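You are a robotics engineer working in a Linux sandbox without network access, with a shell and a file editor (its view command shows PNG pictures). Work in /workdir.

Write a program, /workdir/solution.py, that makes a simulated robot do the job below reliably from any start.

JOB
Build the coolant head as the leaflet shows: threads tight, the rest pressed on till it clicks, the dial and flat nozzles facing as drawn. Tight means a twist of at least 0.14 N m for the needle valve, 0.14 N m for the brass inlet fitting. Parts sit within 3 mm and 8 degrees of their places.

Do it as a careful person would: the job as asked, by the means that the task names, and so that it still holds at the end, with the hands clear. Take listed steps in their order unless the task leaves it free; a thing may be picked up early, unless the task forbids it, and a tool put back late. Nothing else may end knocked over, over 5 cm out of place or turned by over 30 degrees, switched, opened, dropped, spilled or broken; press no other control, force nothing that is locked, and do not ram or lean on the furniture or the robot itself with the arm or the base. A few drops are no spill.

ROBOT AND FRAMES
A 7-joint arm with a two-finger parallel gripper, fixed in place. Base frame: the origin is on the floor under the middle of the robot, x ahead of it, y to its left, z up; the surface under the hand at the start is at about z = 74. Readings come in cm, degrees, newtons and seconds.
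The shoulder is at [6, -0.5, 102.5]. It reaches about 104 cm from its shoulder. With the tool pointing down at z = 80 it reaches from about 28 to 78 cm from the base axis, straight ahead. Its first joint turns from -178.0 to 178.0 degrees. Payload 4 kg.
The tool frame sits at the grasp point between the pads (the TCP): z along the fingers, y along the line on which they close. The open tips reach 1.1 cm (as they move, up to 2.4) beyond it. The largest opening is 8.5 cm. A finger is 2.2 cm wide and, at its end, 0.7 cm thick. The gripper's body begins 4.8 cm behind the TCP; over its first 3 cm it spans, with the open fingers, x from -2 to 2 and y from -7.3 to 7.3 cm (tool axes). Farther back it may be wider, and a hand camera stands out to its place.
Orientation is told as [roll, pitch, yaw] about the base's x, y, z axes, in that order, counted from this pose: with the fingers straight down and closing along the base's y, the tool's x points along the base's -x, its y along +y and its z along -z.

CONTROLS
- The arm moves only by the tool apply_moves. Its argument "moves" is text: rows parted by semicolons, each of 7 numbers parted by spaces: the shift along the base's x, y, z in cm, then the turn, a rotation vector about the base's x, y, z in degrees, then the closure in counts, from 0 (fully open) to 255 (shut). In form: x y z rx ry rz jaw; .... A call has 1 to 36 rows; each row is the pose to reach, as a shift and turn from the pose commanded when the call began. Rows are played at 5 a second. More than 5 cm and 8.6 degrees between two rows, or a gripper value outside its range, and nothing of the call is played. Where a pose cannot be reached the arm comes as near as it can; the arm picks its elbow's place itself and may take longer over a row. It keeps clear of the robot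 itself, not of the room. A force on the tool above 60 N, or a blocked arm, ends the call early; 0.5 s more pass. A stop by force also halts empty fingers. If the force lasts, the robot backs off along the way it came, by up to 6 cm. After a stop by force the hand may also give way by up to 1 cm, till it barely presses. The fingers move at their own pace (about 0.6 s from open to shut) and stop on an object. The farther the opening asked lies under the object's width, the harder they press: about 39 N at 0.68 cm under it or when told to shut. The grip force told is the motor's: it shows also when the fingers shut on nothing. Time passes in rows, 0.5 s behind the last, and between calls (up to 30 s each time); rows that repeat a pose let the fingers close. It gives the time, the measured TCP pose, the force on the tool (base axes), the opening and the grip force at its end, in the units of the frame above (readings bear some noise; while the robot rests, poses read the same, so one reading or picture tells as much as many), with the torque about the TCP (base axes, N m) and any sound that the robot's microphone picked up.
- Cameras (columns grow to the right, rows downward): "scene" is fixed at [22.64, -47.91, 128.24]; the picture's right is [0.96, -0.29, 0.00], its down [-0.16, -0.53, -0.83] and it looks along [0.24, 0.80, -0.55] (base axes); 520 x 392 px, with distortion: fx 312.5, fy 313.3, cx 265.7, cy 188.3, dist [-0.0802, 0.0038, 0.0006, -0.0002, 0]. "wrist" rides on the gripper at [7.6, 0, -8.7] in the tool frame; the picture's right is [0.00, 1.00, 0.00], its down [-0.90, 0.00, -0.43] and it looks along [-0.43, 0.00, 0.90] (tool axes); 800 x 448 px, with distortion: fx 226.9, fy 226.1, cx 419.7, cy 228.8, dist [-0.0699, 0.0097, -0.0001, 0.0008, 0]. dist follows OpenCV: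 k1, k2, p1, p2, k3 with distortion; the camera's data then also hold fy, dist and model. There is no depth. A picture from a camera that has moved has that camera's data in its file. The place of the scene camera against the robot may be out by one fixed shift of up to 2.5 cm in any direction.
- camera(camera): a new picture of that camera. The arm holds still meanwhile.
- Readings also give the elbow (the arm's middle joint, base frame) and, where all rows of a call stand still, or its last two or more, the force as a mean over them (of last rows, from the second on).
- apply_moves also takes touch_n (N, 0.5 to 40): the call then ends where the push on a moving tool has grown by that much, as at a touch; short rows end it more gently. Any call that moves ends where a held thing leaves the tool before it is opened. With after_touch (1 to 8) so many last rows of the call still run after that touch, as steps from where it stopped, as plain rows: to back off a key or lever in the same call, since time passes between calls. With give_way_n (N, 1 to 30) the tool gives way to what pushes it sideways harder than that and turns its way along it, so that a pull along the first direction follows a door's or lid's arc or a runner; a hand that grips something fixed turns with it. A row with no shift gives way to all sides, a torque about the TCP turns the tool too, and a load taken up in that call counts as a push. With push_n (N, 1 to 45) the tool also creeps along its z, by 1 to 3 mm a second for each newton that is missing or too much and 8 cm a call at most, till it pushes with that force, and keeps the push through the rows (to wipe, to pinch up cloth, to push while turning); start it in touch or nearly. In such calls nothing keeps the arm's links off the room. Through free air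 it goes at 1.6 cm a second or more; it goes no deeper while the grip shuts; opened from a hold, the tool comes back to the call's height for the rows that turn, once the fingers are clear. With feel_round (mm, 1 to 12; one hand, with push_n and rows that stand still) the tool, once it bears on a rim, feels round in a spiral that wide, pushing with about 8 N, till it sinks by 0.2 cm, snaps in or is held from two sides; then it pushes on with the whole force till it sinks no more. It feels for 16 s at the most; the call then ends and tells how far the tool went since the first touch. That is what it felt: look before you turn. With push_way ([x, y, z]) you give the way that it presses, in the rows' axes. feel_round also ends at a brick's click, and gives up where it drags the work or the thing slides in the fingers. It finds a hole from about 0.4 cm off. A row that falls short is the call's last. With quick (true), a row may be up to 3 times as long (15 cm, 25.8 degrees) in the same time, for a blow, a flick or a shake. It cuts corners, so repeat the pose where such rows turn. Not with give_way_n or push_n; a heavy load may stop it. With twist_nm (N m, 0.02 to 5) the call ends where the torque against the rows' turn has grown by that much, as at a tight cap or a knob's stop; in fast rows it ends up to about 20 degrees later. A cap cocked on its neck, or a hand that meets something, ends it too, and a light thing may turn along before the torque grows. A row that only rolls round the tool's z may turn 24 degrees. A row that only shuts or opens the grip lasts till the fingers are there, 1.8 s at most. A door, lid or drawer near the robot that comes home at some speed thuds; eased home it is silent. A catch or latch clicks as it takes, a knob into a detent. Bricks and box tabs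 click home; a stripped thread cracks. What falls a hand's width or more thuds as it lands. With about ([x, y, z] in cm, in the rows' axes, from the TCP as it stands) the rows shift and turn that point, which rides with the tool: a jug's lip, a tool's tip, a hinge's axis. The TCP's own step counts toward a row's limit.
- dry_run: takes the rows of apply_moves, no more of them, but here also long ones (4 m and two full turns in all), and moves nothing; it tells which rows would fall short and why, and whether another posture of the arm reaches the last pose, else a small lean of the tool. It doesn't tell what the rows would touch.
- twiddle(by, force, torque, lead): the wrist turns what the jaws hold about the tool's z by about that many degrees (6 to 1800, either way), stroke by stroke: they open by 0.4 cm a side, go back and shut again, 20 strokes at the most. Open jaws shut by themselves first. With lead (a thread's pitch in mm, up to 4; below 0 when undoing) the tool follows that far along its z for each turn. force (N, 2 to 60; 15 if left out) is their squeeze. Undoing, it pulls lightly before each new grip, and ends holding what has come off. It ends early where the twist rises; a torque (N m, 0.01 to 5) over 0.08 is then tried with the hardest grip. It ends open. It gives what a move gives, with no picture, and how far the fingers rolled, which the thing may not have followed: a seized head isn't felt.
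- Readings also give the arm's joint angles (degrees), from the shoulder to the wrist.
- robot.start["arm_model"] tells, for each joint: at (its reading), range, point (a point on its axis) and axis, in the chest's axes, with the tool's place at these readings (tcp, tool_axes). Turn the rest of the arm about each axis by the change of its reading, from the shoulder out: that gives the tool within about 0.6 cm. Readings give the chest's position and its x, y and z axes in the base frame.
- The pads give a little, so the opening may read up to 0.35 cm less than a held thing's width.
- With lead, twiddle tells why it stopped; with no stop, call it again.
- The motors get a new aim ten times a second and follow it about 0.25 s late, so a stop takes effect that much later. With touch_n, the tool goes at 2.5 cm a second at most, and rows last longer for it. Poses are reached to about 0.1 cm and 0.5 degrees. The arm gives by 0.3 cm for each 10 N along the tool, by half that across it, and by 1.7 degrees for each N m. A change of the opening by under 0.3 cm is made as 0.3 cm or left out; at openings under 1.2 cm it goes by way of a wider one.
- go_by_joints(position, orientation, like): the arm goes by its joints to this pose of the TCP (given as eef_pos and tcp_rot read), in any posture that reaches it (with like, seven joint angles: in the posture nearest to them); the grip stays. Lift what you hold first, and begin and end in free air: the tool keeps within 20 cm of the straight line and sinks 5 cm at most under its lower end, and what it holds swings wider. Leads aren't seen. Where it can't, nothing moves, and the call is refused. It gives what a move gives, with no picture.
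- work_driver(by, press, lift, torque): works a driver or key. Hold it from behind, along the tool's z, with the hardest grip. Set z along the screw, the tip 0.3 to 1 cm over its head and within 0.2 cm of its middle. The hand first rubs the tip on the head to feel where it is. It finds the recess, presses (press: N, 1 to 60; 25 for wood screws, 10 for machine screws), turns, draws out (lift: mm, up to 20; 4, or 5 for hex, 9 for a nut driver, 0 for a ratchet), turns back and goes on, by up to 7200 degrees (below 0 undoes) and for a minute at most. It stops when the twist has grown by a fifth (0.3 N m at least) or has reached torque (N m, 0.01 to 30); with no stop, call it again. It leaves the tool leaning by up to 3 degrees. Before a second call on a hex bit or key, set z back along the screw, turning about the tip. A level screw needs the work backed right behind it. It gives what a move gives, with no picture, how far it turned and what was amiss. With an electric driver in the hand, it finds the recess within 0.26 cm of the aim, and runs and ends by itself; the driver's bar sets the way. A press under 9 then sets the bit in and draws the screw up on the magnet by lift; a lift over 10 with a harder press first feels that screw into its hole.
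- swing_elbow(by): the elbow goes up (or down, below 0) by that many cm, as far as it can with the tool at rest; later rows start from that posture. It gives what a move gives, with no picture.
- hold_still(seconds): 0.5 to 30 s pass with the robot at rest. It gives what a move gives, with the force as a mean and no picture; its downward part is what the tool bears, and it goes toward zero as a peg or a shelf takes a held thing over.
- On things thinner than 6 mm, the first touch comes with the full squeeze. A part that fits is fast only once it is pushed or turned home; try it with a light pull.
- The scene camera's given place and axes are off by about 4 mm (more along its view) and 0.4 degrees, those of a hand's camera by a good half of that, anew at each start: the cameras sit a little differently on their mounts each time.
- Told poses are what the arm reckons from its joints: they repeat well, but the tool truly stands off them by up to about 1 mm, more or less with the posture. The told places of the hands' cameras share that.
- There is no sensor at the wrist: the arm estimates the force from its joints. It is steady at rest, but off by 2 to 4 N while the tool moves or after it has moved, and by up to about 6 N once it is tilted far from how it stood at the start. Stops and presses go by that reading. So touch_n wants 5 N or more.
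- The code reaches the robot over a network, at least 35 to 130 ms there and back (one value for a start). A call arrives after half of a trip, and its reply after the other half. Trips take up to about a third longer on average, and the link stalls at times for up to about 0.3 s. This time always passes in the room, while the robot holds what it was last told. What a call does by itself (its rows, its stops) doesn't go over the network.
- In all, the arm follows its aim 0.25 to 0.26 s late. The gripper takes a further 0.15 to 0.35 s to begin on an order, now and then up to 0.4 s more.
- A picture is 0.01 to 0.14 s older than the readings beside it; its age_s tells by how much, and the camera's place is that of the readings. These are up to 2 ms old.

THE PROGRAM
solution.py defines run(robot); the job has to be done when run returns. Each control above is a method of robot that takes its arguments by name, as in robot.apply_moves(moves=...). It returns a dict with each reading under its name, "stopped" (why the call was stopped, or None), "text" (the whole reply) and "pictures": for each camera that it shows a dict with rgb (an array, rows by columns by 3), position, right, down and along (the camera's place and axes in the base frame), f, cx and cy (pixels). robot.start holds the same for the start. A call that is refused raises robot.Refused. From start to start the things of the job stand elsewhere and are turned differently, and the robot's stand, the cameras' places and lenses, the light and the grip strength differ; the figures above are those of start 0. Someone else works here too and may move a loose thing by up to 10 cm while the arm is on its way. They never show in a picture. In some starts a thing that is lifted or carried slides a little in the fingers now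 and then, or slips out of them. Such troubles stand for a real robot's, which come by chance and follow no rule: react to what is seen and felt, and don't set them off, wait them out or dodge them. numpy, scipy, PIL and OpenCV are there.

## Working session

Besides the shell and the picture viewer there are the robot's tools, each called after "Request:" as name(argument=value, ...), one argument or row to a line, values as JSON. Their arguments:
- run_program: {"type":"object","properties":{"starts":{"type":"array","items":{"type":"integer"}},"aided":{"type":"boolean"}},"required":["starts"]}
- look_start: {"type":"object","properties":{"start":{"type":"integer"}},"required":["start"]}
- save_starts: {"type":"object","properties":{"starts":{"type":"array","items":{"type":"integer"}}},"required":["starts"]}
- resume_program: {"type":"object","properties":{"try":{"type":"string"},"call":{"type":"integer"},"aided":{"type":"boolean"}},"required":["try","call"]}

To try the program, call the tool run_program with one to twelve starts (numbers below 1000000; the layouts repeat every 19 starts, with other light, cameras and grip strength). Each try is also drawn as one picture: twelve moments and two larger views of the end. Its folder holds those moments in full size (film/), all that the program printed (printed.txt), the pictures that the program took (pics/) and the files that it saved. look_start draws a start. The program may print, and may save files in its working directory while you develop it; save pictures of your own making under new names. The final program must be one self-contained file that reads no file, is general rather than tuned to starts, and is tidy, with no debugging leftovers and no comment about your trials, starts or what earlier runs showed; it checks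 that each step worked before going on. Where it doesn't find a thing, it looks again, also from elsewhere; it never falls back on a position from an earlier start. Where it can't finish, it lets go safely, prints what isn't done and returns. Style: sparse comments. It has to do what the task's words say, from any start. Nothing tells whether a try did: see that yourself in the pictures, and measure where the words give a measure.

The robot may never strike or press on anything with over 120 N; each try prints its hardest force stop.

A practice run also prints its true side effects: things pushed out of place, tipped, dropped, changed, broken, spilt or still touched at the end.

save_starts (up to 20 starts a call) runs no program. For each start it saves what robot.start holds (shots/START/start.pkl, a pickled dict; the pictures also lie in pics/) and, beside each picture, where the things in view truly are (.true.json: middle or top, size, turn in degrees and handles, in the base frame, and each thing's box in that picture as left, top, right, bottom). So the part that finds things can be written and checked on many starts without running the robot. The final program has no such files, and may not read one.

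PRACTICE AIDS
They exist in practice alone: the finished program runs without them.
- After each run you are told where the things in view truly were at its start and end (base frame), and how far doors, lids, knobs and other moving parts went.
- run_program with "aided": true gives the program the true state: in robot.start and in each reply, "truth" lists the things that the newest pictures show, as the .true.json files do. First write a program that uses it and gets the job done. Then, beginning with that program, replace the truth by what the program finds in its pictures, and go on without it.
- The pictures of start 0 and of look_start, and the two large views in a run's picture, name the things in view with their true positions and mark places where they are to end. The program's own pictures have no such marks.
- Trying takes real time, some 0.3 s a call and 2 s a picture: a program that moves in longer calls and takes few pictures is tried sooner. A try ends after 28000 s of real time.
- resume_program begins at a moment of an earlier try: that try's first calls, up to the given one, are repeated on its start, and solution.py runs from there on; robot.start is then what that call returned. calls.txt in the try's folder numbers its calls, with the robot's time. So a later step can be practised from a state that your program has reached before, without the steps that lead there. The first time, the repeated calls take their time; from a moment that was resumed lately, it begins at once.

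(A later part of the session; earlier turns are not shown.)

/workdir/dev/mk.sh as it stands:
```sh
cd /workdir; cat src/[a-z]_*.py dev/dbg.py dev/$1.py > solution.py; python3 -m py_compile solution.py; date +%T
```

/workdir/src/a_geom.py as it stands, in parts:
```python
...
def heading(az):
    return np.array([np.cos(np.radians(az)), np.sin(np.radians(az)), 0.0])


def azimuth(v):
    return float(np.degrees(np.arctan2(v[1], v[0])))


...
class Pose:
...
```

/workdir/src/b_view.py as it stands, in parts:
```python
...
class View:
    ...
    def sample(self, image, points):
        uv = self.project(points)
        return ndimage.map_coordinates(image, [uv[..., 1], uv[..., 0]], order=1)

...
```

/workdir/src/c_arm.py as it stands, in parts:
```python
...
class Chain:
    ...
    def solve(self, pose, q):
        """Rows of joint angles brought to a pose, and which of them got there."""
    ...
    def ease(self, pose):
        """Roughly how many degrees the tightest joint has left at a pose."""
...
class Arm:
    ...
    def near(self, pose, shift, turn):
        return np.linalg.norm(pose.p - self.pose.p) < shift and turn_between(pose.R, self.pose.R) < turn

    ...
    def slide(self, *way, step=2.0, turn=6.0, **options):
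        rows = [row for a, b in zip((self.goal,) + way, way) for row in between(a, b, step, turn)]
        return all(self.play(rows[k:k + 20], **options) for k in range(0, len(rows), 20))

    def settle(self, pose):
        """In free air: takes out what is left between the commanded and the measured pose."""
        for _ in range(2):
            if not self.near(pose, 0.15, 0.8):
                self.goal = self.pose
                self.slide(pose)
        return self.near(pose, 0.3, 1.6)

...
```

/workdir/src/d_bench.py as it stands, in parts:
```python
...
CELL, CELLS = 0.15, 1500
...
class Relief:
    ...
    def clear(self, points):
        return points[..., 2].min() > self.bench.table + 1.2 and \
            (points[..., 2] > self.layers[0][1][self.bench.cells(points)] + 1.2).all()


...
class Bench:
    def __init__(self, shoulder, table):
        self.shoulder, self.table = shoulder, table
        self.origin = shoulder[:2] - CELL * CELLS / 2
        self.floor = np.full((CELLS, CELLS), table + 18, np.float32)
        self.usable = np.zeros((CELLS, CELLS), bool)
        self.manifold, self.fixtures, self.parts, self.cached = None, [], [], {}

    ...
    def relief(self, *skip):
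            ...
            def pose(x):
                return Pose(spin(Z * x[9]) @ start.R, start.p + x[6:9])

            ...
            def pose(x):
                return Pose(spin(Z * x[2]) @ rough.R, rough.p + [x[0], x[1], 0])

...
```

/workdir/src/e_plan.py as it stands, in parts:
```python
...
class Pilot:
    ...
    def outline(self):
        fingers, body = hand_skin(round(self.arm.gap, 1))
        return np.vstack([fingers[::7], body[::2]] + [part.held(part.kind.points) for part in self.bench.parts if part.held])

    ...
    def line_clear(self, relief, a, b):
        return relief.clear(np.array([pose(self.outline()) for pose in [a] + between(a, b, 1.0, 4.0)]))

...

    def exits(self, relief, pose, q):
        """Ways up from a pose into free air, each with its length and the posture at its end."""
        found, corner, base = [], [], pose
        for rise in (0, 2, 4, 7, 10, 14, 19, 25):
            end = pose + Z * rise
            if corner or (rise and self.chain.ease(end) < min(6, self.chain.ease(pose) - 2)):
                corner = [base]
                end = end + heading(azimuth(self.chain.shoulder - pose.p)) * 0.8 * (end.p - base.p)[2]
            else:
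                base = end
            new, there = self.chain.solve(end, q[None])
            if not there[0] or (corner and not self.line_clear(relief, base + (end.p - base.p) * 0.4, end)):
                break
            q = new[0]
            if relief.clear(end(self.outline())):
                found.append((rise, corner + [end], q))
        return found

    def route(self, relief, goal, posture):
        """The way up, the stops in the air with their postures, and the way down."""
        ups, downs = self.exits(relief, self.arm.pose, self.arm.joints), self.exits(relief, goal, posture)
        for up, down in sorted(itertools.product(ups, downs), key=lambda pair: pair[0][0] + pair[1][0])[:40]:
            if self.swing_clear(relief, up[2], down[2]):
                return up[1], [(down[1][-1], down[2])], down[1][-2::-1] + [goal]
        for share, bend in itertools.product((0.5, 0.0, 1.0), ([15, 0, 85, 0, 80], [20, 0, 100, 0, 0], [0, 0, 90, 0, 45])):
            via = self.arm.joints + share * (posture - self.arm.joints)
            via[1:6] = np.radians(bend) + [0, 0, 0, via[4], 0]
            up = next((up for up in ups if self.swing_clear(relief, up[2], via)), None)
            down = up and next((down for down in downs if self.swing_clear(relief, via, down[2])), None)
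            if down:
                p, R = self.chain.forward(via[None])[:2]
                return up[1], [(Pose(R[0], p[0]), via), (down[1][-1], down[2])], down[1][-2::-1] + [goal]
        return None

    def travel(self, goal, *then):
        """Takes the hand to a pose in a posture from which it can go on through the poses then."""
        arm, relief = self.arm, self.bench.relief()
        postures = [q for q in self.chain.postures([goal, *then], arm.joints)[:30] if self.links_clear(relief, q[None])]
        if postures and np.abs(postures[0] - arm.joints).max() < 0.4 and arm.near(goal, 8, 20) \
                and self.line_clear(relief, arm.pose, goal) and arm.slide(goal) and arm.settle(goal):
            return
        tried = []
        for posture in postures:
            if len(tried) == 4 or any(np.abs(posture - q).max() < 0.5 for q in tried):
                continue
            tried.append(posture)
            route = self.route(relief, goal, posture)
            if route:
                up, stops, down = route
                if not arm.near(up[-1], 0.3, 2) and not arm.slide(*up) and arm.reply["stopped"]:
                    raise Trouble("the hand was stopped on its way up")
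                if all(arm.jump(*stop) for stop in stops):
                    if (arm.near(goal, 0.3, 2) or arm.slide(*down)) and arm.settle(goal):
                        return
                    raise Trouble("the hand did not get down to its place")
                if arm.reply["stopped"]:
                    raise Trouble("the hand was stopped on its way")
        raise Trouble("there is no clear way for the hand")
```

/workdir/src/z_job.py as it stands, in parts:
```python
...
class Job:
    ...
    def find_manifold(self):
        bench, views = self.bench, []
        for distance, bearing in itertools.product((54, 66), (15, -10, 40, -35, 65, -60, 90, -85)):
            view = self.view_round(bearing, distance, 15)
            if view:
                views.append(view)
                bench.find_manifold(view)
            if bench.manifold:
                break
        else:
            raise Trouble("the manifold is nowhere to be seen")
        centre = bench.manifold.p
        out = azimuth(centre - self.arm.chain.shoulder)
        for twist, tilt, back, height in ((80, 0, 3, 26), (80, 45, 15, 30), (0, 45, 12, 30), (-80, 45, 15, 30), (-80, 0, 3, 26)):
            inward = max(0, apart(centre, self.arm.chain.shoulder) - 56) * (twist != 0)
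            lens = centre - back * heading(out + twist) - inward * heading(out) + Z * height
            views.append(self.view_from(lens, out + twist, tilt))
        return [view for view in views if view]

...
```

Request:
run_program(
  starts=[19,25,35],
)

```text
start 19: the program ran to its end; ended at 26 s after 12 calls; force stops 0; side effects: none; picture: runs/015_start19/film.png
truly, at the start (base frame, cm): needle valve middle [46.4, 34.4, 75.1], turned -153.0 degrees; needle valve middle [49.1, 22.6, 75.1], turned -143.0 degrees; needle valve middle [67.4, 28.3, 75.1], turned -86.0 degrees; needle valve middle [67.1, 20.2, 75.1], turned 118.0 degrees; brass inlet fitting middle [69.7, 36.9, 75.2], turned -151.0 degrees; black stopper middle [65.8, 13.6, 75.0], turned 24.0 degrees; pressure gauge middle [43.0, 16.0, 75.1], turned 87.0 degrees; stub coolant hose middle [53.4, -13.3, 75.0], turned -111.0 degrees; short coolant hose middle [68.3, -1.5, 79.6], turned -90.0 degrees; medium coolant hose middle [68.4, -15.9, 81.1], turned -90.0 degrees; long coolant hose middle [68.4, -6.3, 82.5], turned -90.0 degrees; needle nozzle middle [62.0, -25.0, 74.7], turned 77.0 degrees; round nozzle middle [45.1, 1.6, 74.9], turned -97.0 degrees; flat nozzle middle [42.3, -8.6, 74.8], turned -61.0 degrees; fan nozzle middle [68.9, -23.3, 74.8], turned -7.0 degrees
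truly, at the end (base frame, cm): needle valve middle [46.4, 34.4, 75.1], turned -153.0 degrees; needle valve middle [49.1, 22.6, 75.1], turned -143.0 degrees; needle valve middle [67.4, 28.3, 75.1], turned -86.0 degrees; needle valve middle [67.1, 20.2, 75.1], turned 118.0 degrees; brass inlet fitting middle [69.7, 36.9, 75.2], turned -151.0 degrees; black stopper middle [65.8, 13.6, 75.0], turned 24.0 degrees; pressure gauge middle [43.0, 16.0, 75.1], turned 87.0 degrees; stub coolant hose middle [53.4, -13.3, 75.0], turned -111.0 degrees; short coolant hose middle [68.3, -1.5, 79.6], turned -90.0 degrees; medium coolant hose middle [68.4, -15.9, 81.1], turned -90.0 degrees; long coolant hose middle [68.4, -6.3, 82.5], turned -90.0 degrees; needle nozzle middle [62.0, -25.0, 74.7], turned 77.0 degrees; round nozzle middle [45.1, 1.6, 74.9], turned -97.0 degrees; flat nozzle middle [42.3, -8.6, 74.8], turned -61.0 degrees; fan nozzle middle [68.9, -23.3, 74.8], turned -7.0 degrees; hose block middle [68.4, -6.3, 75.2], turned -90.0 degrees
4 [56.39 20.05 77.35] -0.2595353336018066 [-0.12 -0.04  0.42] [ 0.28  0.09 -0.02] 14.475055932998657

start 25: the program ran to its end; ended at 58 s after 36 calls; force stops 0; side effects: none; picture: runs/015_start25/film.png
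truly, at the start (base frame, cm): needle valve middle [64.3, 43.5, 75.1], turned 151.0 degrees; needle valve middle [62.8, 78.2, 75.1], turned 111.0 degrees; needle valve middle [67.7, 67.9, 75.1], turned 70.0 degrees; needle valve middle [57.0, 50.0, 75.1], turned 63.0 degrees; brass inlet fitting middle [47.8, 55.1, 75.2], turned 106.0 degrees; black stopper middle [32.6, 58.7, 75.0], turned -168.0 degrees; pressure gauge middle [33.5, 29.3, 75.1], turned 104.0 degrees; stub coolant hose middle [64.1, 30.5, 75.0], turned -154.0 degrees; short coolant hose middle [60.6, 13.7, 79.6], turned -89.0 degrees; medium coolant hose middle [60.9, -0.7, 81.1], turned -89.0 degrees; long coolant hose middle [60.7, 8.9, 82.5], turned -89.0 degrees; needle nozzle middle [59.3, 40.8, 74.7], turned 89.0 degrees; round nozzle middle [49.5, -14.9, 74.9], turned -78.0 degrees; flat nozzle middle [43.0, 31.4, 74.8], turned 146.0 degrees; fan nozzle middle [61.1, -14.7, 74.8], turned -136.0 degrees
truly, at the end (base frame, cm): needle valve middle [64.3, 43.5, 75.1], turned 151.0 degrees; needle valve middle [62.8, 78.2, 75.1], turned 111.0 degrees; needle valve middle [67.7, 67.9, 75.1], turned 70.0 degrees; needle valve middle [57.0, 50.0, 75.1], turned 63.0 degrees; brass inlet fitting middle [47.8, 55.1, 75.2], turned 106.0 degrees; black stopper middle [32.6, 58.7, 75.0], turned -168.0 degrees; pressure gauge middle [33.5, 29.3, 75.1], turned 104.0 degrees; stub coolant hose middle [64.1, 30.5, 75.0], turned -154.0 degrees; short coolant hose middle [60.6, 13.7, 79.6], turned -89.0 degrees; medium coolant hose middle [60.9, -0.7, 81.1], turned -89.0 degrees; long coolant hose middle [60.7, 8.9, 82.5], turned -89.0 degrees; needle nozzle middle [59.3, 40.8, 74.7], turned 89.0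 degrees; round nozzle middle [49.5, -14.9, 74.9], turned -78.0 degrees; flat nozzle middle [43.0, 31.4, 74.8], turned 146.0 degrees; fan nozzle middle [61.1, -14.7, 74.8], turned -136.0 degrees; torch middle [88.5, -3.0, 76.2], turned -74.0 degrees
14 [51.62 34.96 77.42] -0.020889662966562268 [ 0.1  -0.04  0.05] [-0.1  -0.06  0.01] 39.29147791862488

start 35: the program ran to its end; ended at 60 s after 34 calls; force stops 0; side effects: none; picture: runs/015_start35/film.png
truly, at the start (base frame, cm): needle valve middle [79.5, -20.9, 75.1], turned -12.0 degrees; needle valve middle [67.1, -24.3, 75.1], turned -137.0 degrees; needle valve middle [62.4, -37.3, 75.1], turned 115.0 degrees; needle valve middle [52.7, -18.5, 75.1], turned -179.0 degrees; brass inlet fitting middle [69.0, 1.8, 75.2], turned 4.0 degrees; black stopper middle [46.1, -18.9, 75.0], turned 55.0 degrees; pressure gauge middle [30.2, -35.3, 75.1], turned 17.0 degrees; stub coolant hose middle [21.8, -66.3, 75.0], turned -61.0 degrees; short coolant hose middle [43.7, -51.1, 79.6], turned -135.0 degrees; medium coolant hose middle [33.5, -61.2, 81.1], turned -135.0 degrees; long coolant hose middle [40.3, -54.4, 82.5], turned -135.0 degrees; needle nozzle middle [31.6, -51.1, 74.7], turned 162.0 degrees; round nozzle middle [57.6, -43.8, 74.9], turned -125.0 degrees; flat nozzle middle [39.9, -27.2, 74.8], turned -116.0 degrees; fan nozzle middle [23.1, -27.0, 74.8], turned 71.0 degrees; hose block middle [40.3, -54.4, 75.2], turned -135.0 degrees
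truly, at the end (base frame, cm): needle valve middle [79.5, -20.9, 75.1], turned -12.0 degrees; needle valve middle [67.1, -24.3, 75.1], turned -137.0 degrees; needle valve middle [62.4, -37.3, 75.1], turned 115.0 degrees; needle valve middle [52.7, -18.5, 75.1], turned -179.0 degrees; brass inlet fitting middle [69.0, 1.8, 75.2], turned 4.0 degrees; black stopper middle [46.1, -18.9, 75.0], turned 55.0 degrees; pressure gauge middle [30.2, -35.3, 75.1], turned 17.0 degrees; stub coolant hose middle [21.8, -66.3, 75.0], turned -61.0 degrees; short coolant hose middle [43.7, -51.1, 79.6], turned -135.0 degrees; medium coolant hose middle [33.5, -61.2, 81.1], turned -135.0 degrees; long coolant hose middle [40.3, -54.4, 82.5], turned -135.0 degrees; round nozzle middle [57.6, -43.8, 74.9], turned -125.0 degrees; flat nozzle middle [39.9, -27.2, 74.8], turned -116.0 degrees; fan nozzle middle [23.1, -27.0, 74.8], turned 71.0 degrees; hose block middle [40.3, -54.4, 75.2], turned -135.0 degrees
14 [ 50.43 -29.32  77.46] -44.98028563493392 [0.07 0.03 0.12] [-0.17  0.26 -0.29] 38.454304933547974
```

```bash
cd /workdir; cat runs/015_start19/log.txt | cut -c1-230; echo; grep -v camera runs/015_start25/log.txt | cut -c1-200
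```

```text
   #1 go_by dq 1 t 7.1 p 53.26 12.64 101.6 q 17 16 2 95 -1 54 1 F 0.3 1.9 -0.1 gap 8.53
   #2 camera
   #3 go_by dq 0 t 12.5 p 58.5 9.68 94.8 q 9 35 -2 76 1 69 90 F 0.9 0.1 1.2 gap 8.53
   #4 camera
   #5 apply 2r [0 -0.02 2 0 0 -0.05 0]  t 13.6 p 58.45 9.7 96.83 q 9 34 -2 74 2 72 90 F 0.4 1.2 -1.4 gap 8.53
   #6 go_by dq 1 t 15.9 p 59.25 6.14 97.98 q -22 48 -15 65 -30 88 118 F 0.4 1.5 -3.2 gap 8.53
   #7 apply 1r [0 0 -2 0 0 0 0]  t 16.6 p 59.24 6.15 95.99 q -22 49 -14 66 -31 86 120 F -0.6 0.1 -1.4 gap 8.53
   #8 camera
   #9 apply 2r [0.01 -0.01 2.02 0.01 -0.07 0.18 0]  t 17.7 p 59.22 6.13 98.0 q -22 47 -14 65 -31 88 119 F 0.0 0.5 -2.7 gap 8.53
   #10 go_by dq 4 t 24.2 p 45.92 15.9 103.01 q 18 -5 -3 133 -6 6 6 F 1.9 1.0 0.5 gap 8.53
   #11 apply 4r [0 0 -7 0 0 0 0]  t 25.6 p 45.88 15.87 95.96 q 19 6 -2 142 1 -13 0 F 2.0 0.7 0.5 gap 8.53
   #12 camera

   #1 go_by dq 0 t 6.8 p 53.27 12.6 101.61 q 16 16 2 95 -1 54 1 F 0.2 2.0 -1.1 gap 8.52
   #3 go_by dq 1 t 12.2 p 55.33 24.62 94.76 q 25 37 -3 72 2 71 89 F 1.4 1.3 -0.4 gap 8.52
   #5 apply 1r [-0.01 -0.03 1.96 0 -0.22 -0.17 0]  t 13.1 p 55.35 24.64 96.75 q 25 36 -2 70 1 74 90 F 1.0 1.2 -1.6 gap 8.52
   #6 go_by dq 0 t 15.5 p 57.01 21.46 97.97 q -4 49 -13 61 -31 89 117 F 0.2 2.3 -1.2 gap 8.52
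   #7 apply 1r [0 0 -2 0 0 0 0]  t 16.4 p 57.05 21.41 95.96 q -4 50 -14 62 -31 87 118 F 0.8 0.6 -1.7 gap 8.52
   #9 apply 1r [0.04 -0.03 1.99 -0.09 -0.05 -0.07 0]  t 17.3 p 57.07 21.41 98.0 q -4 49 -14 61 -31 89 117 F -0.2 0.7 -0.9 gap 8.52
   #10 go_by dq 8 t 23.2 p 42.72 28.07 99.97 q 31 4 -6 132 -21 -1 21 F 0.8 1.0 0.7 gap 8.52
   #11 apply 2r [0 0 -4 0 0 0 0]  t 24.2 p 42.77 28.14 96.02 q 23 10 -16 136 -15 -11 16 F 1.2 1.6 -0.5 gap 8.52
   #13 apply 4r [0.03 -0 7.05 -0.11 -0.09 -0.01 0]  t 26.2 p 42.74 28.14 103.08 q 37 0 0 129 -2 7 2 F -0.2 2.8 -1.1 gap 8.52
   #14 go_by dq 1 t 32.8 p 40.05 43.66 97.94 q 80 49 16 62 30 88 -116 F 1.5 1.2 0.2 gap 8.52
   #15 apply 1r [0 0 -2 0 0 0 0]  t 33.5 p 39.92 43.71 96.0 q 80 50 16 63 29 86 -117 F 2.2 2.1 -0.6 gap 8.52
   #17 apply 2r [-0.05 0.04 2.03 0.05 -0.05 0.1 0]  t 34.6 p 39.93 43.63 98.05 q 80 49 16 62 29 89 -115 F -0.4 3.3 -1.8 gap 8.52
   #18 go_by dq 0 t 36.9 p 42.68 41.25 96.86 q 49 36 1 69 -1 74 -90 F 0.6 2.1 -0.2 gap 8.52
   #19 apply 1r [0 0 -2 0 0 0 0]  t 37.6 p 42.62 41.21 94.85 q 49 37 1 72 -1 71 -90 F 0.5 0.9 -0.8 gap 8.52
   #21 go_by dq 3 t 43.0 p 46.34 -7.4 102.12 q -7 9 4 103 -1 59 1 F 0.6 1.4 -0.7 gap 8.52
   #23 go_by dq 0 t 45.0 p 45.49 11.12 102.11 q 14 9 -2 103 0 59 0 F 1.3 1.5 -1.4 gap 8.52
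   #25 go_by dq 2 t 47.0 p 36.63 27.29 102.12 q 38 9 -4 102 1 59 0 F -0.1 1.9 -0.6 gap 8.52
   #27 go_by dq 0 t 49.0 p 21.51 37.95 102.15 q 67 9 -1 103 0 59 0 F 0.7 2.6 -0.4 gap 8.52
   #29 go_by dq 0 t 51.1 p 31.03 60.84 100.89 q 68 32 0 74 0 48 0 F 0.8 1.0 -0.7 gap 8.52
   #31 go_by dq 0 t 53.3 p 55.16 43.71 100.89 q 41 32 -1 74 1 48 0 F 0.9 2.4 -0.4 gap 8.52
   #33 go_by dq 0 t 55.5 p 69.33 17.7 100.91 q 15 32 0 74 0 48 0 F 1.4 2.9 -1.0 gap 8.52
   #35 go_by dq 1 t 58.2 p 70.74 -11.74 100.87 q -10 32 1 74 -1 48 1 F 0.2 2.7 -0.3 gap 8.52
```

```bash
cd /workdir && python3 - <<'E'
s=open('src/e_plan.py').read()
a=s.index('    def exits'); b=s.index('    def route')
s=s[:a]+'''    def exits(self, relief, pose, q):
        """Ways up from a pose into free air, each with its height and the posture at its end."""
        found, way, inward = [], [pose], heading(azimuth(self.chain.shoulder - pose.p))
        least = min(6, self.chain.ease(pose) - 2)
        for rise in (0, 2, 2, 3, 3, 4, 5, 6):
            for drift in (0, 0.8, -0.8):
                end = way[-1] + rise * (Z + drift * inward)
                new, there = self.chain.solve(end, q[None])
                if not rise or (there[0] and self.chain.ease(end) >= least and (not drift or self.line_clear(relief, way[-1], end))):
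                    break
            else:
                break
            way, q = way + [end] * bool(rise), new[0] if rise else q
            if relief.clear(end(self.outline())):
                found.append((end.p[2], way, q))
        return found

'''+s[b:]
s=s.replace("return up[1], [(down[1][-1], down[2])], down[1][-2::-1] + [goal]","return up[1][1:], [(down[1][-1], down[2])], down[1][-2::-1]")
s=s.replace("return up[1], [(Pose(R[0], p[0]), via), (down[1][-1], down[2])], down[1][-2::-1] + [goal]","return up[1][1:], [(Pose(R[0], p[0]), via), (down[1][-1], down[2])], down[1][-2::-1]")
s=s.replace('''if not arm.near(up[-1], 0.3, 2) and not arm.slide(*up) and arm.reply["stopped"]:''','''if not arm.slide(*up) and arm.reply["stopped"]:''')
s=s.replace("if (arm.near(goal, 0.3, 2) or arm.slide(*down)) and arm.settle(goal):","if arm.slide(*down) and arm.settle(goal):")
open('src/e_plan.py','w').write(s)
s=open('src/d_bench.py').read()
s=s.replace("points[..., 2].min() > self.bench.table + 1.2 and","points[..., 2].min() > self.bench.table + 3.0 and")
s=s.replace("np.full((CELLS, CELLS), table + 18, np.float32)","np.full((CELLS, CELLS), table + 17, np.float32)")
open('src/d_bench.py','w').write(s)
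s=open('src/z_job.py').read()
s=s.replace("((80, 0, 3, 26), (80, 45, 15, 30), (0, 45, 12, 30), (-80, 45, 15, 30), (-80, 0, 3, 26))","((80, 0, 3, 27), (80, 45, 15, 31), (0, 35, 6, 30), (-80, 45, 15, 31), (-80, 0, 3, 27))")
open('src/z_job.py','w').write(s)
E
sh dev/mk.sh e9
```

```text
17:22:58
```

Request:
run_program(
  starts=[19,20,21,22,23,24,26,27,28],
)

```text
start 19: the program ran to its end; ended at 54 s after 31 calls; force stops 0; side effects: none; picture: runs/016_start19/film.png
truly, at the start (base frame, cm): needle valve middle [46.4, 34.4, 75.1], turned -153.0 degrees; needle valve middle [49.1, 22.6, 75.1], turned -143.0 degrees; needle valve middle [67.4, 28.3, 75.1], turned -86.0 degrees; needle valve middle [67.1, 20.2, 75.1], turned 118.0 degrees; brass inlet fitting middle [69.7, 36.9, 75.2], turned -151.0 degrees; black stopper middle [65.8, 13.6, 75.0], turned 24.0 degrees; pressure gauge middle [43.0, 16.0, 75.1], turned 87.0 degrees; stub coolant hose middle [53.4, -13.3, 75.0], turned -111.0 degrees; short coolant hose middle [68.3, -1.5, 79.6], turned -90.0 degrees; medium coolant hose middle [68.4, -15.9, 81.1], turned -90.0 degrees; long coolant hose middle [68.4, -6.3, 82.5], turned -90.0 degrees; needle nozzle middle [62.0, -25.0, 74.7], turned 77.0 degrees; round nozzle middle [45.1, 1.6, 74.9], turned -97.0 degrees; flat nozzle middle [42.3, -8.6, 74.8], turned -61.0 degrees; fan nozzle middle [68.9, -23.3, 74.8], turned -7.0 degrees
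truly, at the end (base frame, cm): needle valve middle [46.4, 34.4, 75.1], turned -153.0 degrees; needle valve middle [49.1, 22.6, 75.1], turned -143.0 degrees; needle valve middle [67.4, 28.3, 75.1], turned -86.0 degrees; needle valve middle [67.1, 20.2, 75.1], turned 118.0 degrees; brass inlet fitting middle [69.7, 36.9, 75.2], turned -151.0 degrees; black stopper middle [65.8, 13.6, 75.0], turned 24.0 degrees; pressure gauge middle [43.0, 16.0, 75.1], turned 87.0 degrees; stub coolant hose middle [53.4, -13.3, 75.0], turned -111.0 degrees; short coolant hose middle [68.3, -1.5, 79.6], turned -90.0 degrees; medium coolant hose middle [68.4, -15.9, 81.1], turned -90.0 degrees; long coolant hose middle [68.4, -6.3, 82.5], turned -90.0 degrees; needle nozzle middle [62.0, -25.0, 74.7], turned 77.0 degrees; round nozzle middle [45.1, 1.6, 74.9], turned -97.0 degrees; flat nozzle middle [42.3, -8.6, 74.8], turned -61.0 degrees; fan nozzle middle [68.9, -23.3, 74.8], turned -7.0 degrees; hose block middle [68.4, -6.3, 75.2], turned -90.0 degrees
14 [56.36 20.06 77.38] -0.024282726310680982 [-0.08 -0.01  0.37] [ 0.32  0.09 -0.27] 44.39827108383179

start 20: the program ran to its end; ended at 55 s after 31 calls; force stops 0; side effects: none; picture: runs/016_start20/film.png
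truly, at the start (base frame, cm): needle valve middle [46.8, 39.7, 75.1], turned -103.0 degrees; needle valve middle [64.5, 63.3, 75.1], turned 110.0 degrees; needle valve middle [45.9, 59.7, 75.1], turned 160.0 degrees; needle valve middle [69.0, 31.7, 75.1], turned -84.0 degrees; brass inlet fitting middle [58.1, 59.7, 75.2], turned 166.0 degrees; black stopper middle [39.7, 31.8, 75.0], turned -163.0 degrees; pressure gauge middle [63.1, 33.3, 75.1], turned -53.0 degrees; stub coolant hose middle [66.8, 11.1, 75.0], turned -20.0 degrees; short coolant hose middle [60.8, -1.0, 79.6], turned -97.0 degrees; medium coolant hose middle [58.9, -15.3, 81.1], turned -97.0 degrees; long coolant hose middle [60.1, -5.8, 82.5], turned -97.0 degrees; needle nozzle middle [69.8, 1.7, 74.7], turned -39.0 degrees; round nozzle middle [44.3, -29.2, 74.9], turned -25.0 degrees; flat nozzle middle [58.2, 25.3, 74.8], turned 29.0 degrees; fan nozzle middle [58.4, -27.9, 74.8], turned 47.0 degrees; hose block middle [60.1, -5.8, 75.2], turned -97.0 degrees
truly, at the end (base frame, cm): needle valve middle [46.8, 39.7, 75.1], turned -103.0 degrees; needle valve middle [64.5, 63.3, 75.1], turned 110.0 degrees; needle valve middle [45.9, 59.7, 75.1], turned 160.0 degrees; needle valve middle [69.0, 31.7, 75.1], turned -84.0 degrees; brass inlet fitting middle [58.1, 59.7, 75.2], turned 166.0 degrees; black stopper middle [39.7, 31.8, 75.0], turned -163.0 degrees; pressure gauge middle [63.1, 33.3, 75.1], turned -53.0 degrees; stub coolant hose middle [66.8, 11.1, 75.0], turned -20.0 degrees; short coolant hose middle [60.8, -1.0, 79.6], turned -97.0 degrees; medium coolant hose middle [58.9, -15.3, 81.1], turned -97.0 degrees; long coolant hose middle [60.1, -5.8, 82.5], turned -97.0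 degrees; needle nozzle middle [69.8, 1.7, 74.7], turned -39.0 degrees; round nozzle middle [44.3, -29.2, 74.9], turned -25.0 degrees; flat nozzle middle [58.2, 25.3, 74.8], turned 29.0 degrees; fan nozzle middle [58.4, -27.9, 74.8], turned 47.0 degrees; hose block middle [60.1, -5.8, 75.2], turned -97.0 degrees
14 [51.35 19.97 77.4 ] -0.02564638189544758 [ 0.09  0.06 -0.13] [-0.02 -0.21  0.07] 36.43376588821411

start 21: the program ran to its end; ended at 58 s after 31 calls; force stops 0; side effects: none; picture: runs/016_start21/film.png
truly, at the start (base frame, cm): needle valve middle [73.8, 14.8, 75.1], turned -78.0 degrees; needle valve middle [61.0, 19.1, 75.3], turned 103.0 degrees; needle valve middle [52.3, 39.9, 75.1], turned 71.0 degrees; needle valve middle [69.0, 39.8, 75.1], turned 135.0 degrees; brass inlet fitting middle [69.2, 33.6, 75.2], turned 71.0 degrees; black stopper middle [69.8, 4.5, 75.0], turned -89.0 degrees; pressure gauge middle [74.8, -32.5, 75.1], turned -79.0 degrees; stub coolant hose middle [71.8, -22.1, 75.0], turned 70.0 degrees; short coolant hose middle [65.3, -15.7, 79.6], turned -97.0 degrees; medium coolant hose middle [63.6, -30.0, 81.1], turned -97.0 degrees; long coolant hose middle [64.7, -20.5, 82.5], turned -97.0 degrees; needle nozzle middle [52.4, -43.0, 74.7], turned -142.0 degrees; round nozzle middle [41.9, -15.0, 74.9], turned 91.0 degrees; flat nozzle middle [64.5, 0.0, 74.8], turned 139.0 degrees; fan nozzle middle [42.2, -36.2, 74.8], turned 103.0 degrees; hose block middle [64.7, -20.5, 75.2], turned -97.0 degrees
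truly, at the end (base frame, cm): needle valve middle [73.8, 14.8, 75.1], turned -78.0 degrees; needle valve middle [61.0, 19.1, 75.3], turned 103.0 degrees; needle valve middle [52.3, 39.9, 75.1], turned 71.0 degrees; needle valve middle [69.0, 39.8, 75.1], turned 135.0 degrees; brass inlet fitting middle [69.2, 33.6, 75.2], turned 71.0 degrees; black stopper middle [69.8, 4.5, 75.0], turned -89.0 degrees; pressure gauge middle [74.8, -32.5, 75.1], turned -79.0 degrees; stub coolant hose middle [71.8, -22.1, 75.0], turned 70.0 degrees; short coolant hose middle [65.3, -15.7, 79.6], turned -97.0 degrees; medium coolant hose middle [63.6, -30.0, 81.1], turned -97.0 degrees; long coolant hose middle [64.7, -20.5, 82.5], turned -97.0 degrees; needle nozzle middle [52.4, -43.0, 74.7], turned -142.0 degrees; round nozzle middle [41.9, -15.0, 74.9], turned 91.0 degrees; flat nozzle middle [64.5, 0.0, 74.8], turned 139.0 degrees; fan nozzle middle [42.2, -36.2, 74.8], turned 103.0 degrees; hose block middle [64.7, -20.5, 75.2], turned -97.0 degrees
14 [56.48  0.11 77.43] -0.019518132818172506 [0.16 0.01 0.06] [-0.11  0.03 -0.01] 43.47702622413635

start 22: the program ran to its end; ended at 56 s after 31 calls; force stops 0; side effects: none; picture: runs/016_start22/film.png
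truly, at the start (base frame, cm): needle valve middle [67.3, 25.2, 75.1], turned 58.0 degrees; needle valve middle [51.5, 24.4, 75.1], turned 121.0 degrees; needle valve middle [76.0, 6.5, 75.1], turned 63.0 degrees; needle valve middle [52.8, 40.1, 75.1], turned 24.0 degrees; brass inlet fitting middle [76.9, 14.8, 75.2], turned 12.0 degrees; black stopper middle [75.9, 44.4, 75.0], turned -125.0 degrees; pressure gauge middle [80.0, -11.1, 75.1], turned -148.0 degrees; stub coolant hose middle [63.1, -13.9, 75.0], turned -96.0 degrees; short coolant hose middle [72.0, -10.2, 79.6], turned -90.0 degrees; medium coolant hose middle [72.0, -24.6, 81.1], turned -90.0 degrees; long coolant hose middle [72.0, -15.0, 82.5], turned -90.0 degrees; needle nozzle middle [81.1, -29.0, 74.7], turned 177.0 degrees; round nozzle middle [52.2, -32.1, 74.9], turned -83.0 degrees; flat nozzle middle [51.5, 4.0, 74.8], turned -151.0 degrees; fan nozzle middle [64.2, -32.4, 74.8], turned 115.0 degrees
truly, at the end (base frame, cm): needle valve middle [67.3, 25.2, 75.1], turned 58.0 degrees; needle valve middle [76.0, 6.5, 75.1], turned 63.0 degrees; brass inlet fitting middle [76.9, 14.8, 75.2], turned 12.0 degrees; black stopper middle [75.9, 44.4, 75.0], turned -125.0 degrees; pressure gauge middle [80.0, -11.1, 75.1], turned -148.0 degrees; short coolant hose middle [72.0, -10.2, 79.6], turned -90.0 degrees; medium coolant hose middle [72.0, -24.6, 81.1], turned -90.0 degrees; long coolant hose middle [72.0, -15.0, 82.5], turned -90.0 degrees; needle nozzle middle [81.1, -29.0, 74.7], turned 177.0 degrees; round nozzle middle [52.2, -32.1, 74.9], turned -83.0 degrees; flat nozzle middle [51.5, 4.0, 74.8], turned -151.0 degrees; fan nozzle middle [64.2, -32.4, 74.8], turned 115.0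 degrees; hose block middle [72.0, -15.0, 75.2], turned -90.0 degrees
14 [61.5   9.98 77.48] 0.01977186998993253 [ 0.38  0.25 -0.44] [-0.06  0.02 -0.15] 47.79199767112732

start 23: the program ran to its end; ended at 57 s after 31 calls; force stops 0; side effects: none; picture: runs/016_start23/film.png
truly, at the start (base frame, cm): needle valve middle [46.7, 36.7, 75.1], turned 133.0 degrees; needle valve middle [47.0, 31.4, 75.1], turned 166.0 degrees; needle valve middle [59.2, 46.4, 75.1], turned -171.0 degrees; needle valve middle [48.6, 21.3, 75.1], turned 11.0 degrees; brass inlet fitting middle [72.4, 17.7, 75.2], turned 18.0 degrees; black stopper middle [66.9, 49.0, 75.0], turned -84.0 degrees; pressure gauge middle [63.6, -30.3, 75.1], turned -162.0 degrees; stub coolant hose middle [45.1, -14.4, 75.0], turned -77.0 degrees; short coolant hose middle [65.9, -5.4, 79.6], turned -102.0 degrees; medium coolant hose middle [62.8, -19.5, 81.1], turned -102.0 degrees; long coolant hose middle [64.8, -10.1, 82.5], turned -102.0 degrees; needle nozzle middle [53.8, -32.0, 74.7], turned 119.0 degrees; round nozzle middle [51.8, -42.8, 74.9], turned -166.0 degrees; flat nozzle middle [73.8, 7.3, 74.8], turned 103.0 degrees; fan nozzle middle [44.0, -32.5, 74.8], turned -156.0 degrees
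truly, at the end (base frame, cm): needle valve middle [46.7, 36.7, 75.1], turned 133.0 degrees; needle valve middle [47.0, 31.4, 75.1], turned 166.0 degrees; needle valve middle [59.2, 46.4, 75.1], turned -171.0 degrees; needle valve middle [48.6, 21.3, 75.1], turned 11.0 degrees; brass inlet fitting middle [72.4, 17.7, 75.2], turned 18.0 degrees; black stopper middle [66.9, 49.0, 75.0], turned -84.0 degrees; pressure gauge middle [63.6, -30.3, 75.1], turned -162.0 degrees; stub coolant hose middle [45.1, -14.4, 75.0], turned -77.0 degrees; short coolant hose middle [65.9, -5.4, 79.6], turned -102.0 degrees; medium coolant hose middle [62.8, -19.5, 81.1], turned -102.0 degrees; long coolant hose middle [64.8, -10.1, 82.5], turned -102.0 degrees; needle nozzle middle [53.8, -32.0, 74.7], turned 119.0 degrees; round nozzle middle [51.8, -42.8, 74.9], turned -166.0 degrees; flat nozzle middle [73.8, 7.3, 74.8], turned 103.0 degrees; fan nozzle middle [44.0, -32.5, 74.8], turned -156.0 degrees
14 [56.41  4.95 77.41] 0.05390996235373212 [-0.16 -0.06 -0.13] [0.18 0.   0.07] 45.88736391067505

start 24: the program ran to its end; ended at 56 s after 31 calls; force stops 0; side effects: none; picture: runs/016_start24/film.png
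truly, at the start (base frame, cm): needle valve middle [52.8, 53.0, 75.1], turned 128.0 degrees; needle valve middle [47.1, 34.6, 75.1], turned -79.0 degrees; needle valve middle [71.1, 34.0, 75.1], turned 129.0 degrees; needle valve middle [46.3, 23.0, 75.1], turned -50.0 degrees; brass inlet fitting middle [68.9, 11.0, 75.2], turned -119.0 degrees; black stopper middle [60.0, 51.2, 75.0], turned 20.0 degrees; pressure gauge middle [49.2, 15.0, 75.1], turned 0.0 degrees; stub coolant hose middle [50.8, 2.6, 75.0], turned 83.0 degrees; short coolant hose middle [74.1, -11.5, 79.6], turned -91.0 degrees; medium coolant hose middle [73.9, -25.9, 81.1], turned -91.0 degrees; long coolant hose middle [74.0, -16.3, 82.5], turned -91.0 degrees; needle nozzle middle [63.8, -13.9, 74.7], turned -79.0 degrees; round nozzle middle [64.5, -1.3, 74.9], turned -5.0 degrees; flat nozzle middle [37.9, -8.3, 74.8], turned 50.0 degrees; fan nozzle middle [37.1, -21.6, 74.8], turned -130.0 degrees; valve block middle [61.0, 39.5, 75.2], turned -90.0 degrees
truly, at the end (base frame, cm): needle valve middle [52.8, 53.0, 75.1], turned 128.0 degrees; needle valve middle [71.1, 34.0, 75.1], turned 129.0 degrees; brass inlet fitting middle [68.9, 11.0, 75.2], turned -119.0 degrees; black stopper middle [60.0, 51.2, 75.0], turned 20.0 degrees; pressure gauge middle [49.2, 15.0, 75.1], turned 0.0 degrees; stub coolant hose middle [50.8, 2.6, 75.0], turned 83.0 degrees; short coolant hose middle [74.1, -11.5, 79.6], turned -91.0 degrees; medium coolant hose middle [73.9, -25.9, 81.1], turned -91.0 degrees; long coolant hose middle [74.0, -16.3, 82.5], turned -91.0 degrees; needle nozzle middle [63.8, -13.9, 74.7], turned -79.0 degrees; flat nozzle middle [37.9, -8.3, 74.8], turned 50.0 degrees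; fan nozzle middle [37.1, -21.6, 74.8], turned -130.0 degrees; hose block middle [74.0, -16.3, 75.2], turned -91.0 degrees
14 [56.48  9.91 77.42] -0.057921386258454007 [ 0.29 -0.15  0.15] [ 0.04 -0.01  0.02] 45.046075105667114

start 26: the program ran to its end; ended at 57 s after 31 calls; force stops 0; side effects: none; picture: runs/016_start26/film.png
truly, at the start (base frame, cm): needle valve middle [49.4, 47.8, 75.1], turned 41.0 degrees; needle valve middle [60.6, 28.6, 75.1], turned 172.0 degrees; needle valve middle [71.0, 8.4, 75.1], turned -142.0 degrees; needle valve middle [63.6, 52.4, 75.1], turned 131.0 degrees; brass inlet fitting middle [67.8, 37.3, 75.2], turned 147.0 degrees; black stopper middle [74.2, 21.0, 75.0], turned 10.0 degrees; pressure gauge middle [67.1, 10.6, 75.1], turned -105.0 degrees; stub coolant hose middle [64.3, -24.8, 75.0], turned -64.0 degrees; short coolant hose middle [72.7, -7.7, 79.6], turned -94.0 degrees; medium coolant hose middle [71.8, -22.1, 81.1], turned -94.0 degrees; long coolant hose middle [72.4, -12.5, 82.5], turned -94.0 degrees; needle nozzle middle [71.5, 4.1, 74.7], turned 1.0 degrees; round nozzle middle [53.8, -34.9, 74.9], turned -85.0 degrees; flat nozzle middle [44.3, 12.0, 74.8], turned 52.0 degrees; fan nozzle middle [46.5, -24.4, 74.8], turned 33.0 degrees; hose block middle [72.4, -12.5, 75.2], turned -94.0 degrees
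truly, at the end (base frame, cm): needle valve middle [49.4, 47.8, 75.1], turned 41.0 degrees; needle valve middle [60.6, 28.6, 75.1], turned 172.0 degrees; needle valve middle [71.0, 8.4, 75.1], turned -142.0 degrees; needle valve middle [63.6, 52.4, 75.1], turned 131.0 degrees; brass inlet fitting middle [67.8, 37.3, 75.2], turned 147.0 degrees; black stopper middle [74.2, 21.0, 75.0], turned 10.0 degrees; pressure gauge middle [67.1, 10.6, 75.1], turned -105.0 degrees; stub coolant hose middle [64.3, -24.8, 75.0], turned -64.0 degrees; short coolant hose middle [72.7, -7.7, 79.6], turned -94.0 degrees; medium coolant hose middle [71.8, -22.1, 81.1], turned -94.0 degrees; long coolant hose middle [72.4, -12.5, 82.5], turned -94.0 degrees; needle nozzle middle [71.5, 4.1, 74.7], turned 1.0 degrees; round nozzle middle [53.8, -34.9, 74.9], turned -85.0 degrees; flat nozzle middle [44.3, 12.0, 74.8], turned 52.0 degrees; fan nozzle middle [46.5, -24.4, 74.8], turned 33.0 degrees; hose block middle [72.4, -12.5, 75.2], turned -94.0 degrees
14 [56.62 10.05 77.41] 0.01973671617724437 [ 0.08 -0.08  0.39] [-0.17 -0.21  0.04] 44.393972873687744

start 27: the program ran to its end; ended at 56 s after 31 calls; force stops 0; side effects: none; picture: runs/016_start27/film.png
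truly, at the start (base frame, cm): needle valve middle [45.6, 34.2, 75.1], turned -173.0 degrees; needle valve middle [43.8, 28.3, 75.1], turned -125.0 degrees; needle valve middle [70.4, 44.1, 75.1], turned -18.0 degrees; needle valve middle [46.1, 24.1, 75.1], turned 108.0 degrees; brass inlet fitting middle [66.3, 35.8, 75.2], turned -133.0 degrees; black stopper middle [59.1, 23.4, 75.0], turned 62.0 degrees; pressure gauge middle [66.9, 23.2, 75.1], turned 20.0 degrees; stub coolant hose middle [62.9, 13.3, 75.0], turned 159.0 degrees; short coolant hose middle [61.4, -7.9, 79.6], turned -105.0 degrees; medium coolant hose middle [57.6, -21.8, 81.1], turned -105.0 degrees; long coolant hose middle [60.1, -12.6, 82.5], turned -105.0 degrees; needle nozzle middle [80.1, -13.1, 74.7], turned -114.0 degrees; round nozzle middle [51.7, -29.9, 74.9], turned -157.0 degrees; flat nozzle middle [48.0, -14.8, 74.8], turned 95.0 degrees; fan nozzle middle [67.5, 7.3, 74.8], turned 165.0 degrees; valve block middle [56.0, 44.5, 75.2], turned -90.0 degrees
truly, at the end (base frame, cm): needle valve middle [45.6, 34.2, 75.1], turned -173.0 degrees; needle valve middle [43.8, 28.3, 75.1], turned -125.0 degrees; needle valve middle [70.4, 44.1, 75.1], turned -18.0 degrees; needle valve middle [46.1, 24.1, 75.1], turned 108.0 degrees; brass inlet fitting middle [66.3, 35.8, 75.2], turned -133.0 degrees; black stopper middle [59.1, 23.4, 75.0], turned 62.0 degrees; pressure gauge middle [66.9, 23.2, 75.1], turned 20.0 degrees; stub coolant hose middle [62.9, 13.3, 75.0], turned 159.0 degrees; short coolant hose middle [61.4, -7.9, 79.6], turned -105.0 degrees; medium coolant hose middle [57.6, -21.8, 81.1], turned -105.0 degrees; long coolant hose middle [60.1, -12.6, 82.5],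 turned -105.0 degrees; needle nozzle middle [80.1, -13.1, 74.7], turned -114.0 degrees; round nozzle middle [51.7, -29.9, 74.9], turned -157.0 degrees; flat nozzle middle [48.0, -14.8, 74.8], turned 95.0 degrees; fan nozzle middle [67.5, 7.3, 74.8], turned 165.0 degrees; hose block middle [60.1, -12.6, 75.2], turned -105.0 degrees
14 [51.48 14.96 77.41] 0.009373446684645848 [ 0.18  0.02 -0.11] [-0.01  0.01 -0.16] 47.64436602592468

start 28: the program ran to its end; ended at 56 s after 31 calls; force stops 0; side effects: none; picture: runs/016_start28/film.png
truly, at the start (base frame, cm): needle valve middle [48.4, 23.0, 75.1], turned 155.0 degrees; needle valve middle [68.9, 18.9, 75.1], turned -107.0 degrees; needle valve middle [53.6, 30.0, 75.1], turned 44.0 degrees; needle valve middle [65.7, 34.1, 75.1], turned -122.0 degrees; brass inlet fitting middle [67.3, 14.1, 75.2], turned 97.0 degrees; black stopper middle [70.7, -10.3, 75.0], turned -112.0 degrees; pressure gauge middle [53.5, -49.3, 75.1], turned -61.0 degrees; stub coolant hose middle [72.7, -57.9, 75.0], turned 154.0 degrees; short coolant hose middle [71.7, -26.2, 79.6], turned -90.0 degrees; medium coolant hose middle [71.8, -40.6, 81.1], turned -90.0 degrees; long coolant hose middle [71.8, -31.0, 82.5], turned -90.0 degrees; needle nozzle middle [63.7, -12.0, 74.7], turned 33.0 degrees; round nozzle middle [46.3, -55.2, 74.9], turned -93.0 degrees; flat nozzle middle [55.9, -34.4, 74.8], turned 35.0 degrees; fan nozzle middle [46.7, -37.7, 74.8], turned 147.0 degrees; hose block middle [71.8, -31.0, 75.2], turned -90.0 degrees
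truly, at the end (base frame, cm): needle valve middle [48.4, 23.0, 75.1], turned 155.0 degrees; needle valve middle [68.9, 18.9, 75.1], turned -107.0 degrees; needle valve middle [53.6, 30.0, 75.1], turned 44.0 degrees; needle valve middle [65.7, 34.1, 75.1], turned -122.0 degrees; brass inlet fitting middle [67.3, 14.1, 75.2], turned 97.0 degrees; black stopper middle [70.7, -10.3, 75.0], turned -112.0 degrees; pressure gauge middle [53.5, -49.3, 75.1], turned -61.0 degrees; stub coolant hose middle [72.7, -57.9, 75.0], turned 154.0 degrees; short coolant hose middle [71.7, -26.2, 79.6], turned -90.0 degrees; medium coolant hose middle [71.8, -40.6, 81.1], turned -90.0 degrees; long coolant hose middle [71.8, -31.0, 82.5], turned -90.0 degrees; round nozzle middle [46.3, -55.2, 74.9], turned -93.0 degrees; flat nozzle middle [55.9, -34.4, 74.8], turned 35.0 degrees; fan nozzle middle [46.7, -37.7, 74.8], turned 147.0 degrees
solution.py:362: RuntimeWarning: divide by zero encountered in log
  edge = np.log(self.sample(self.light, tries + spokes * (radius + .13)) / self.sample(self.light, tries + spokes * (radius - .13)))
14 [ 56.47 -10.08  77.44] -0.0722080799442802 [-0.11 -0.05 -0.3 ] [-0.01 -0.01  0.08] 47.28674101829529
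```

```bash
cd /workdir && sed -i 's/\[uv\[..., 1\], uv\[..., 0\]\], order=1)/[uv[..., 1], uv[..., 0]], order=1, mode="nearest")/' src/b_view.py && sh dev/mk.sh e9
```

```text
17:24:42
```

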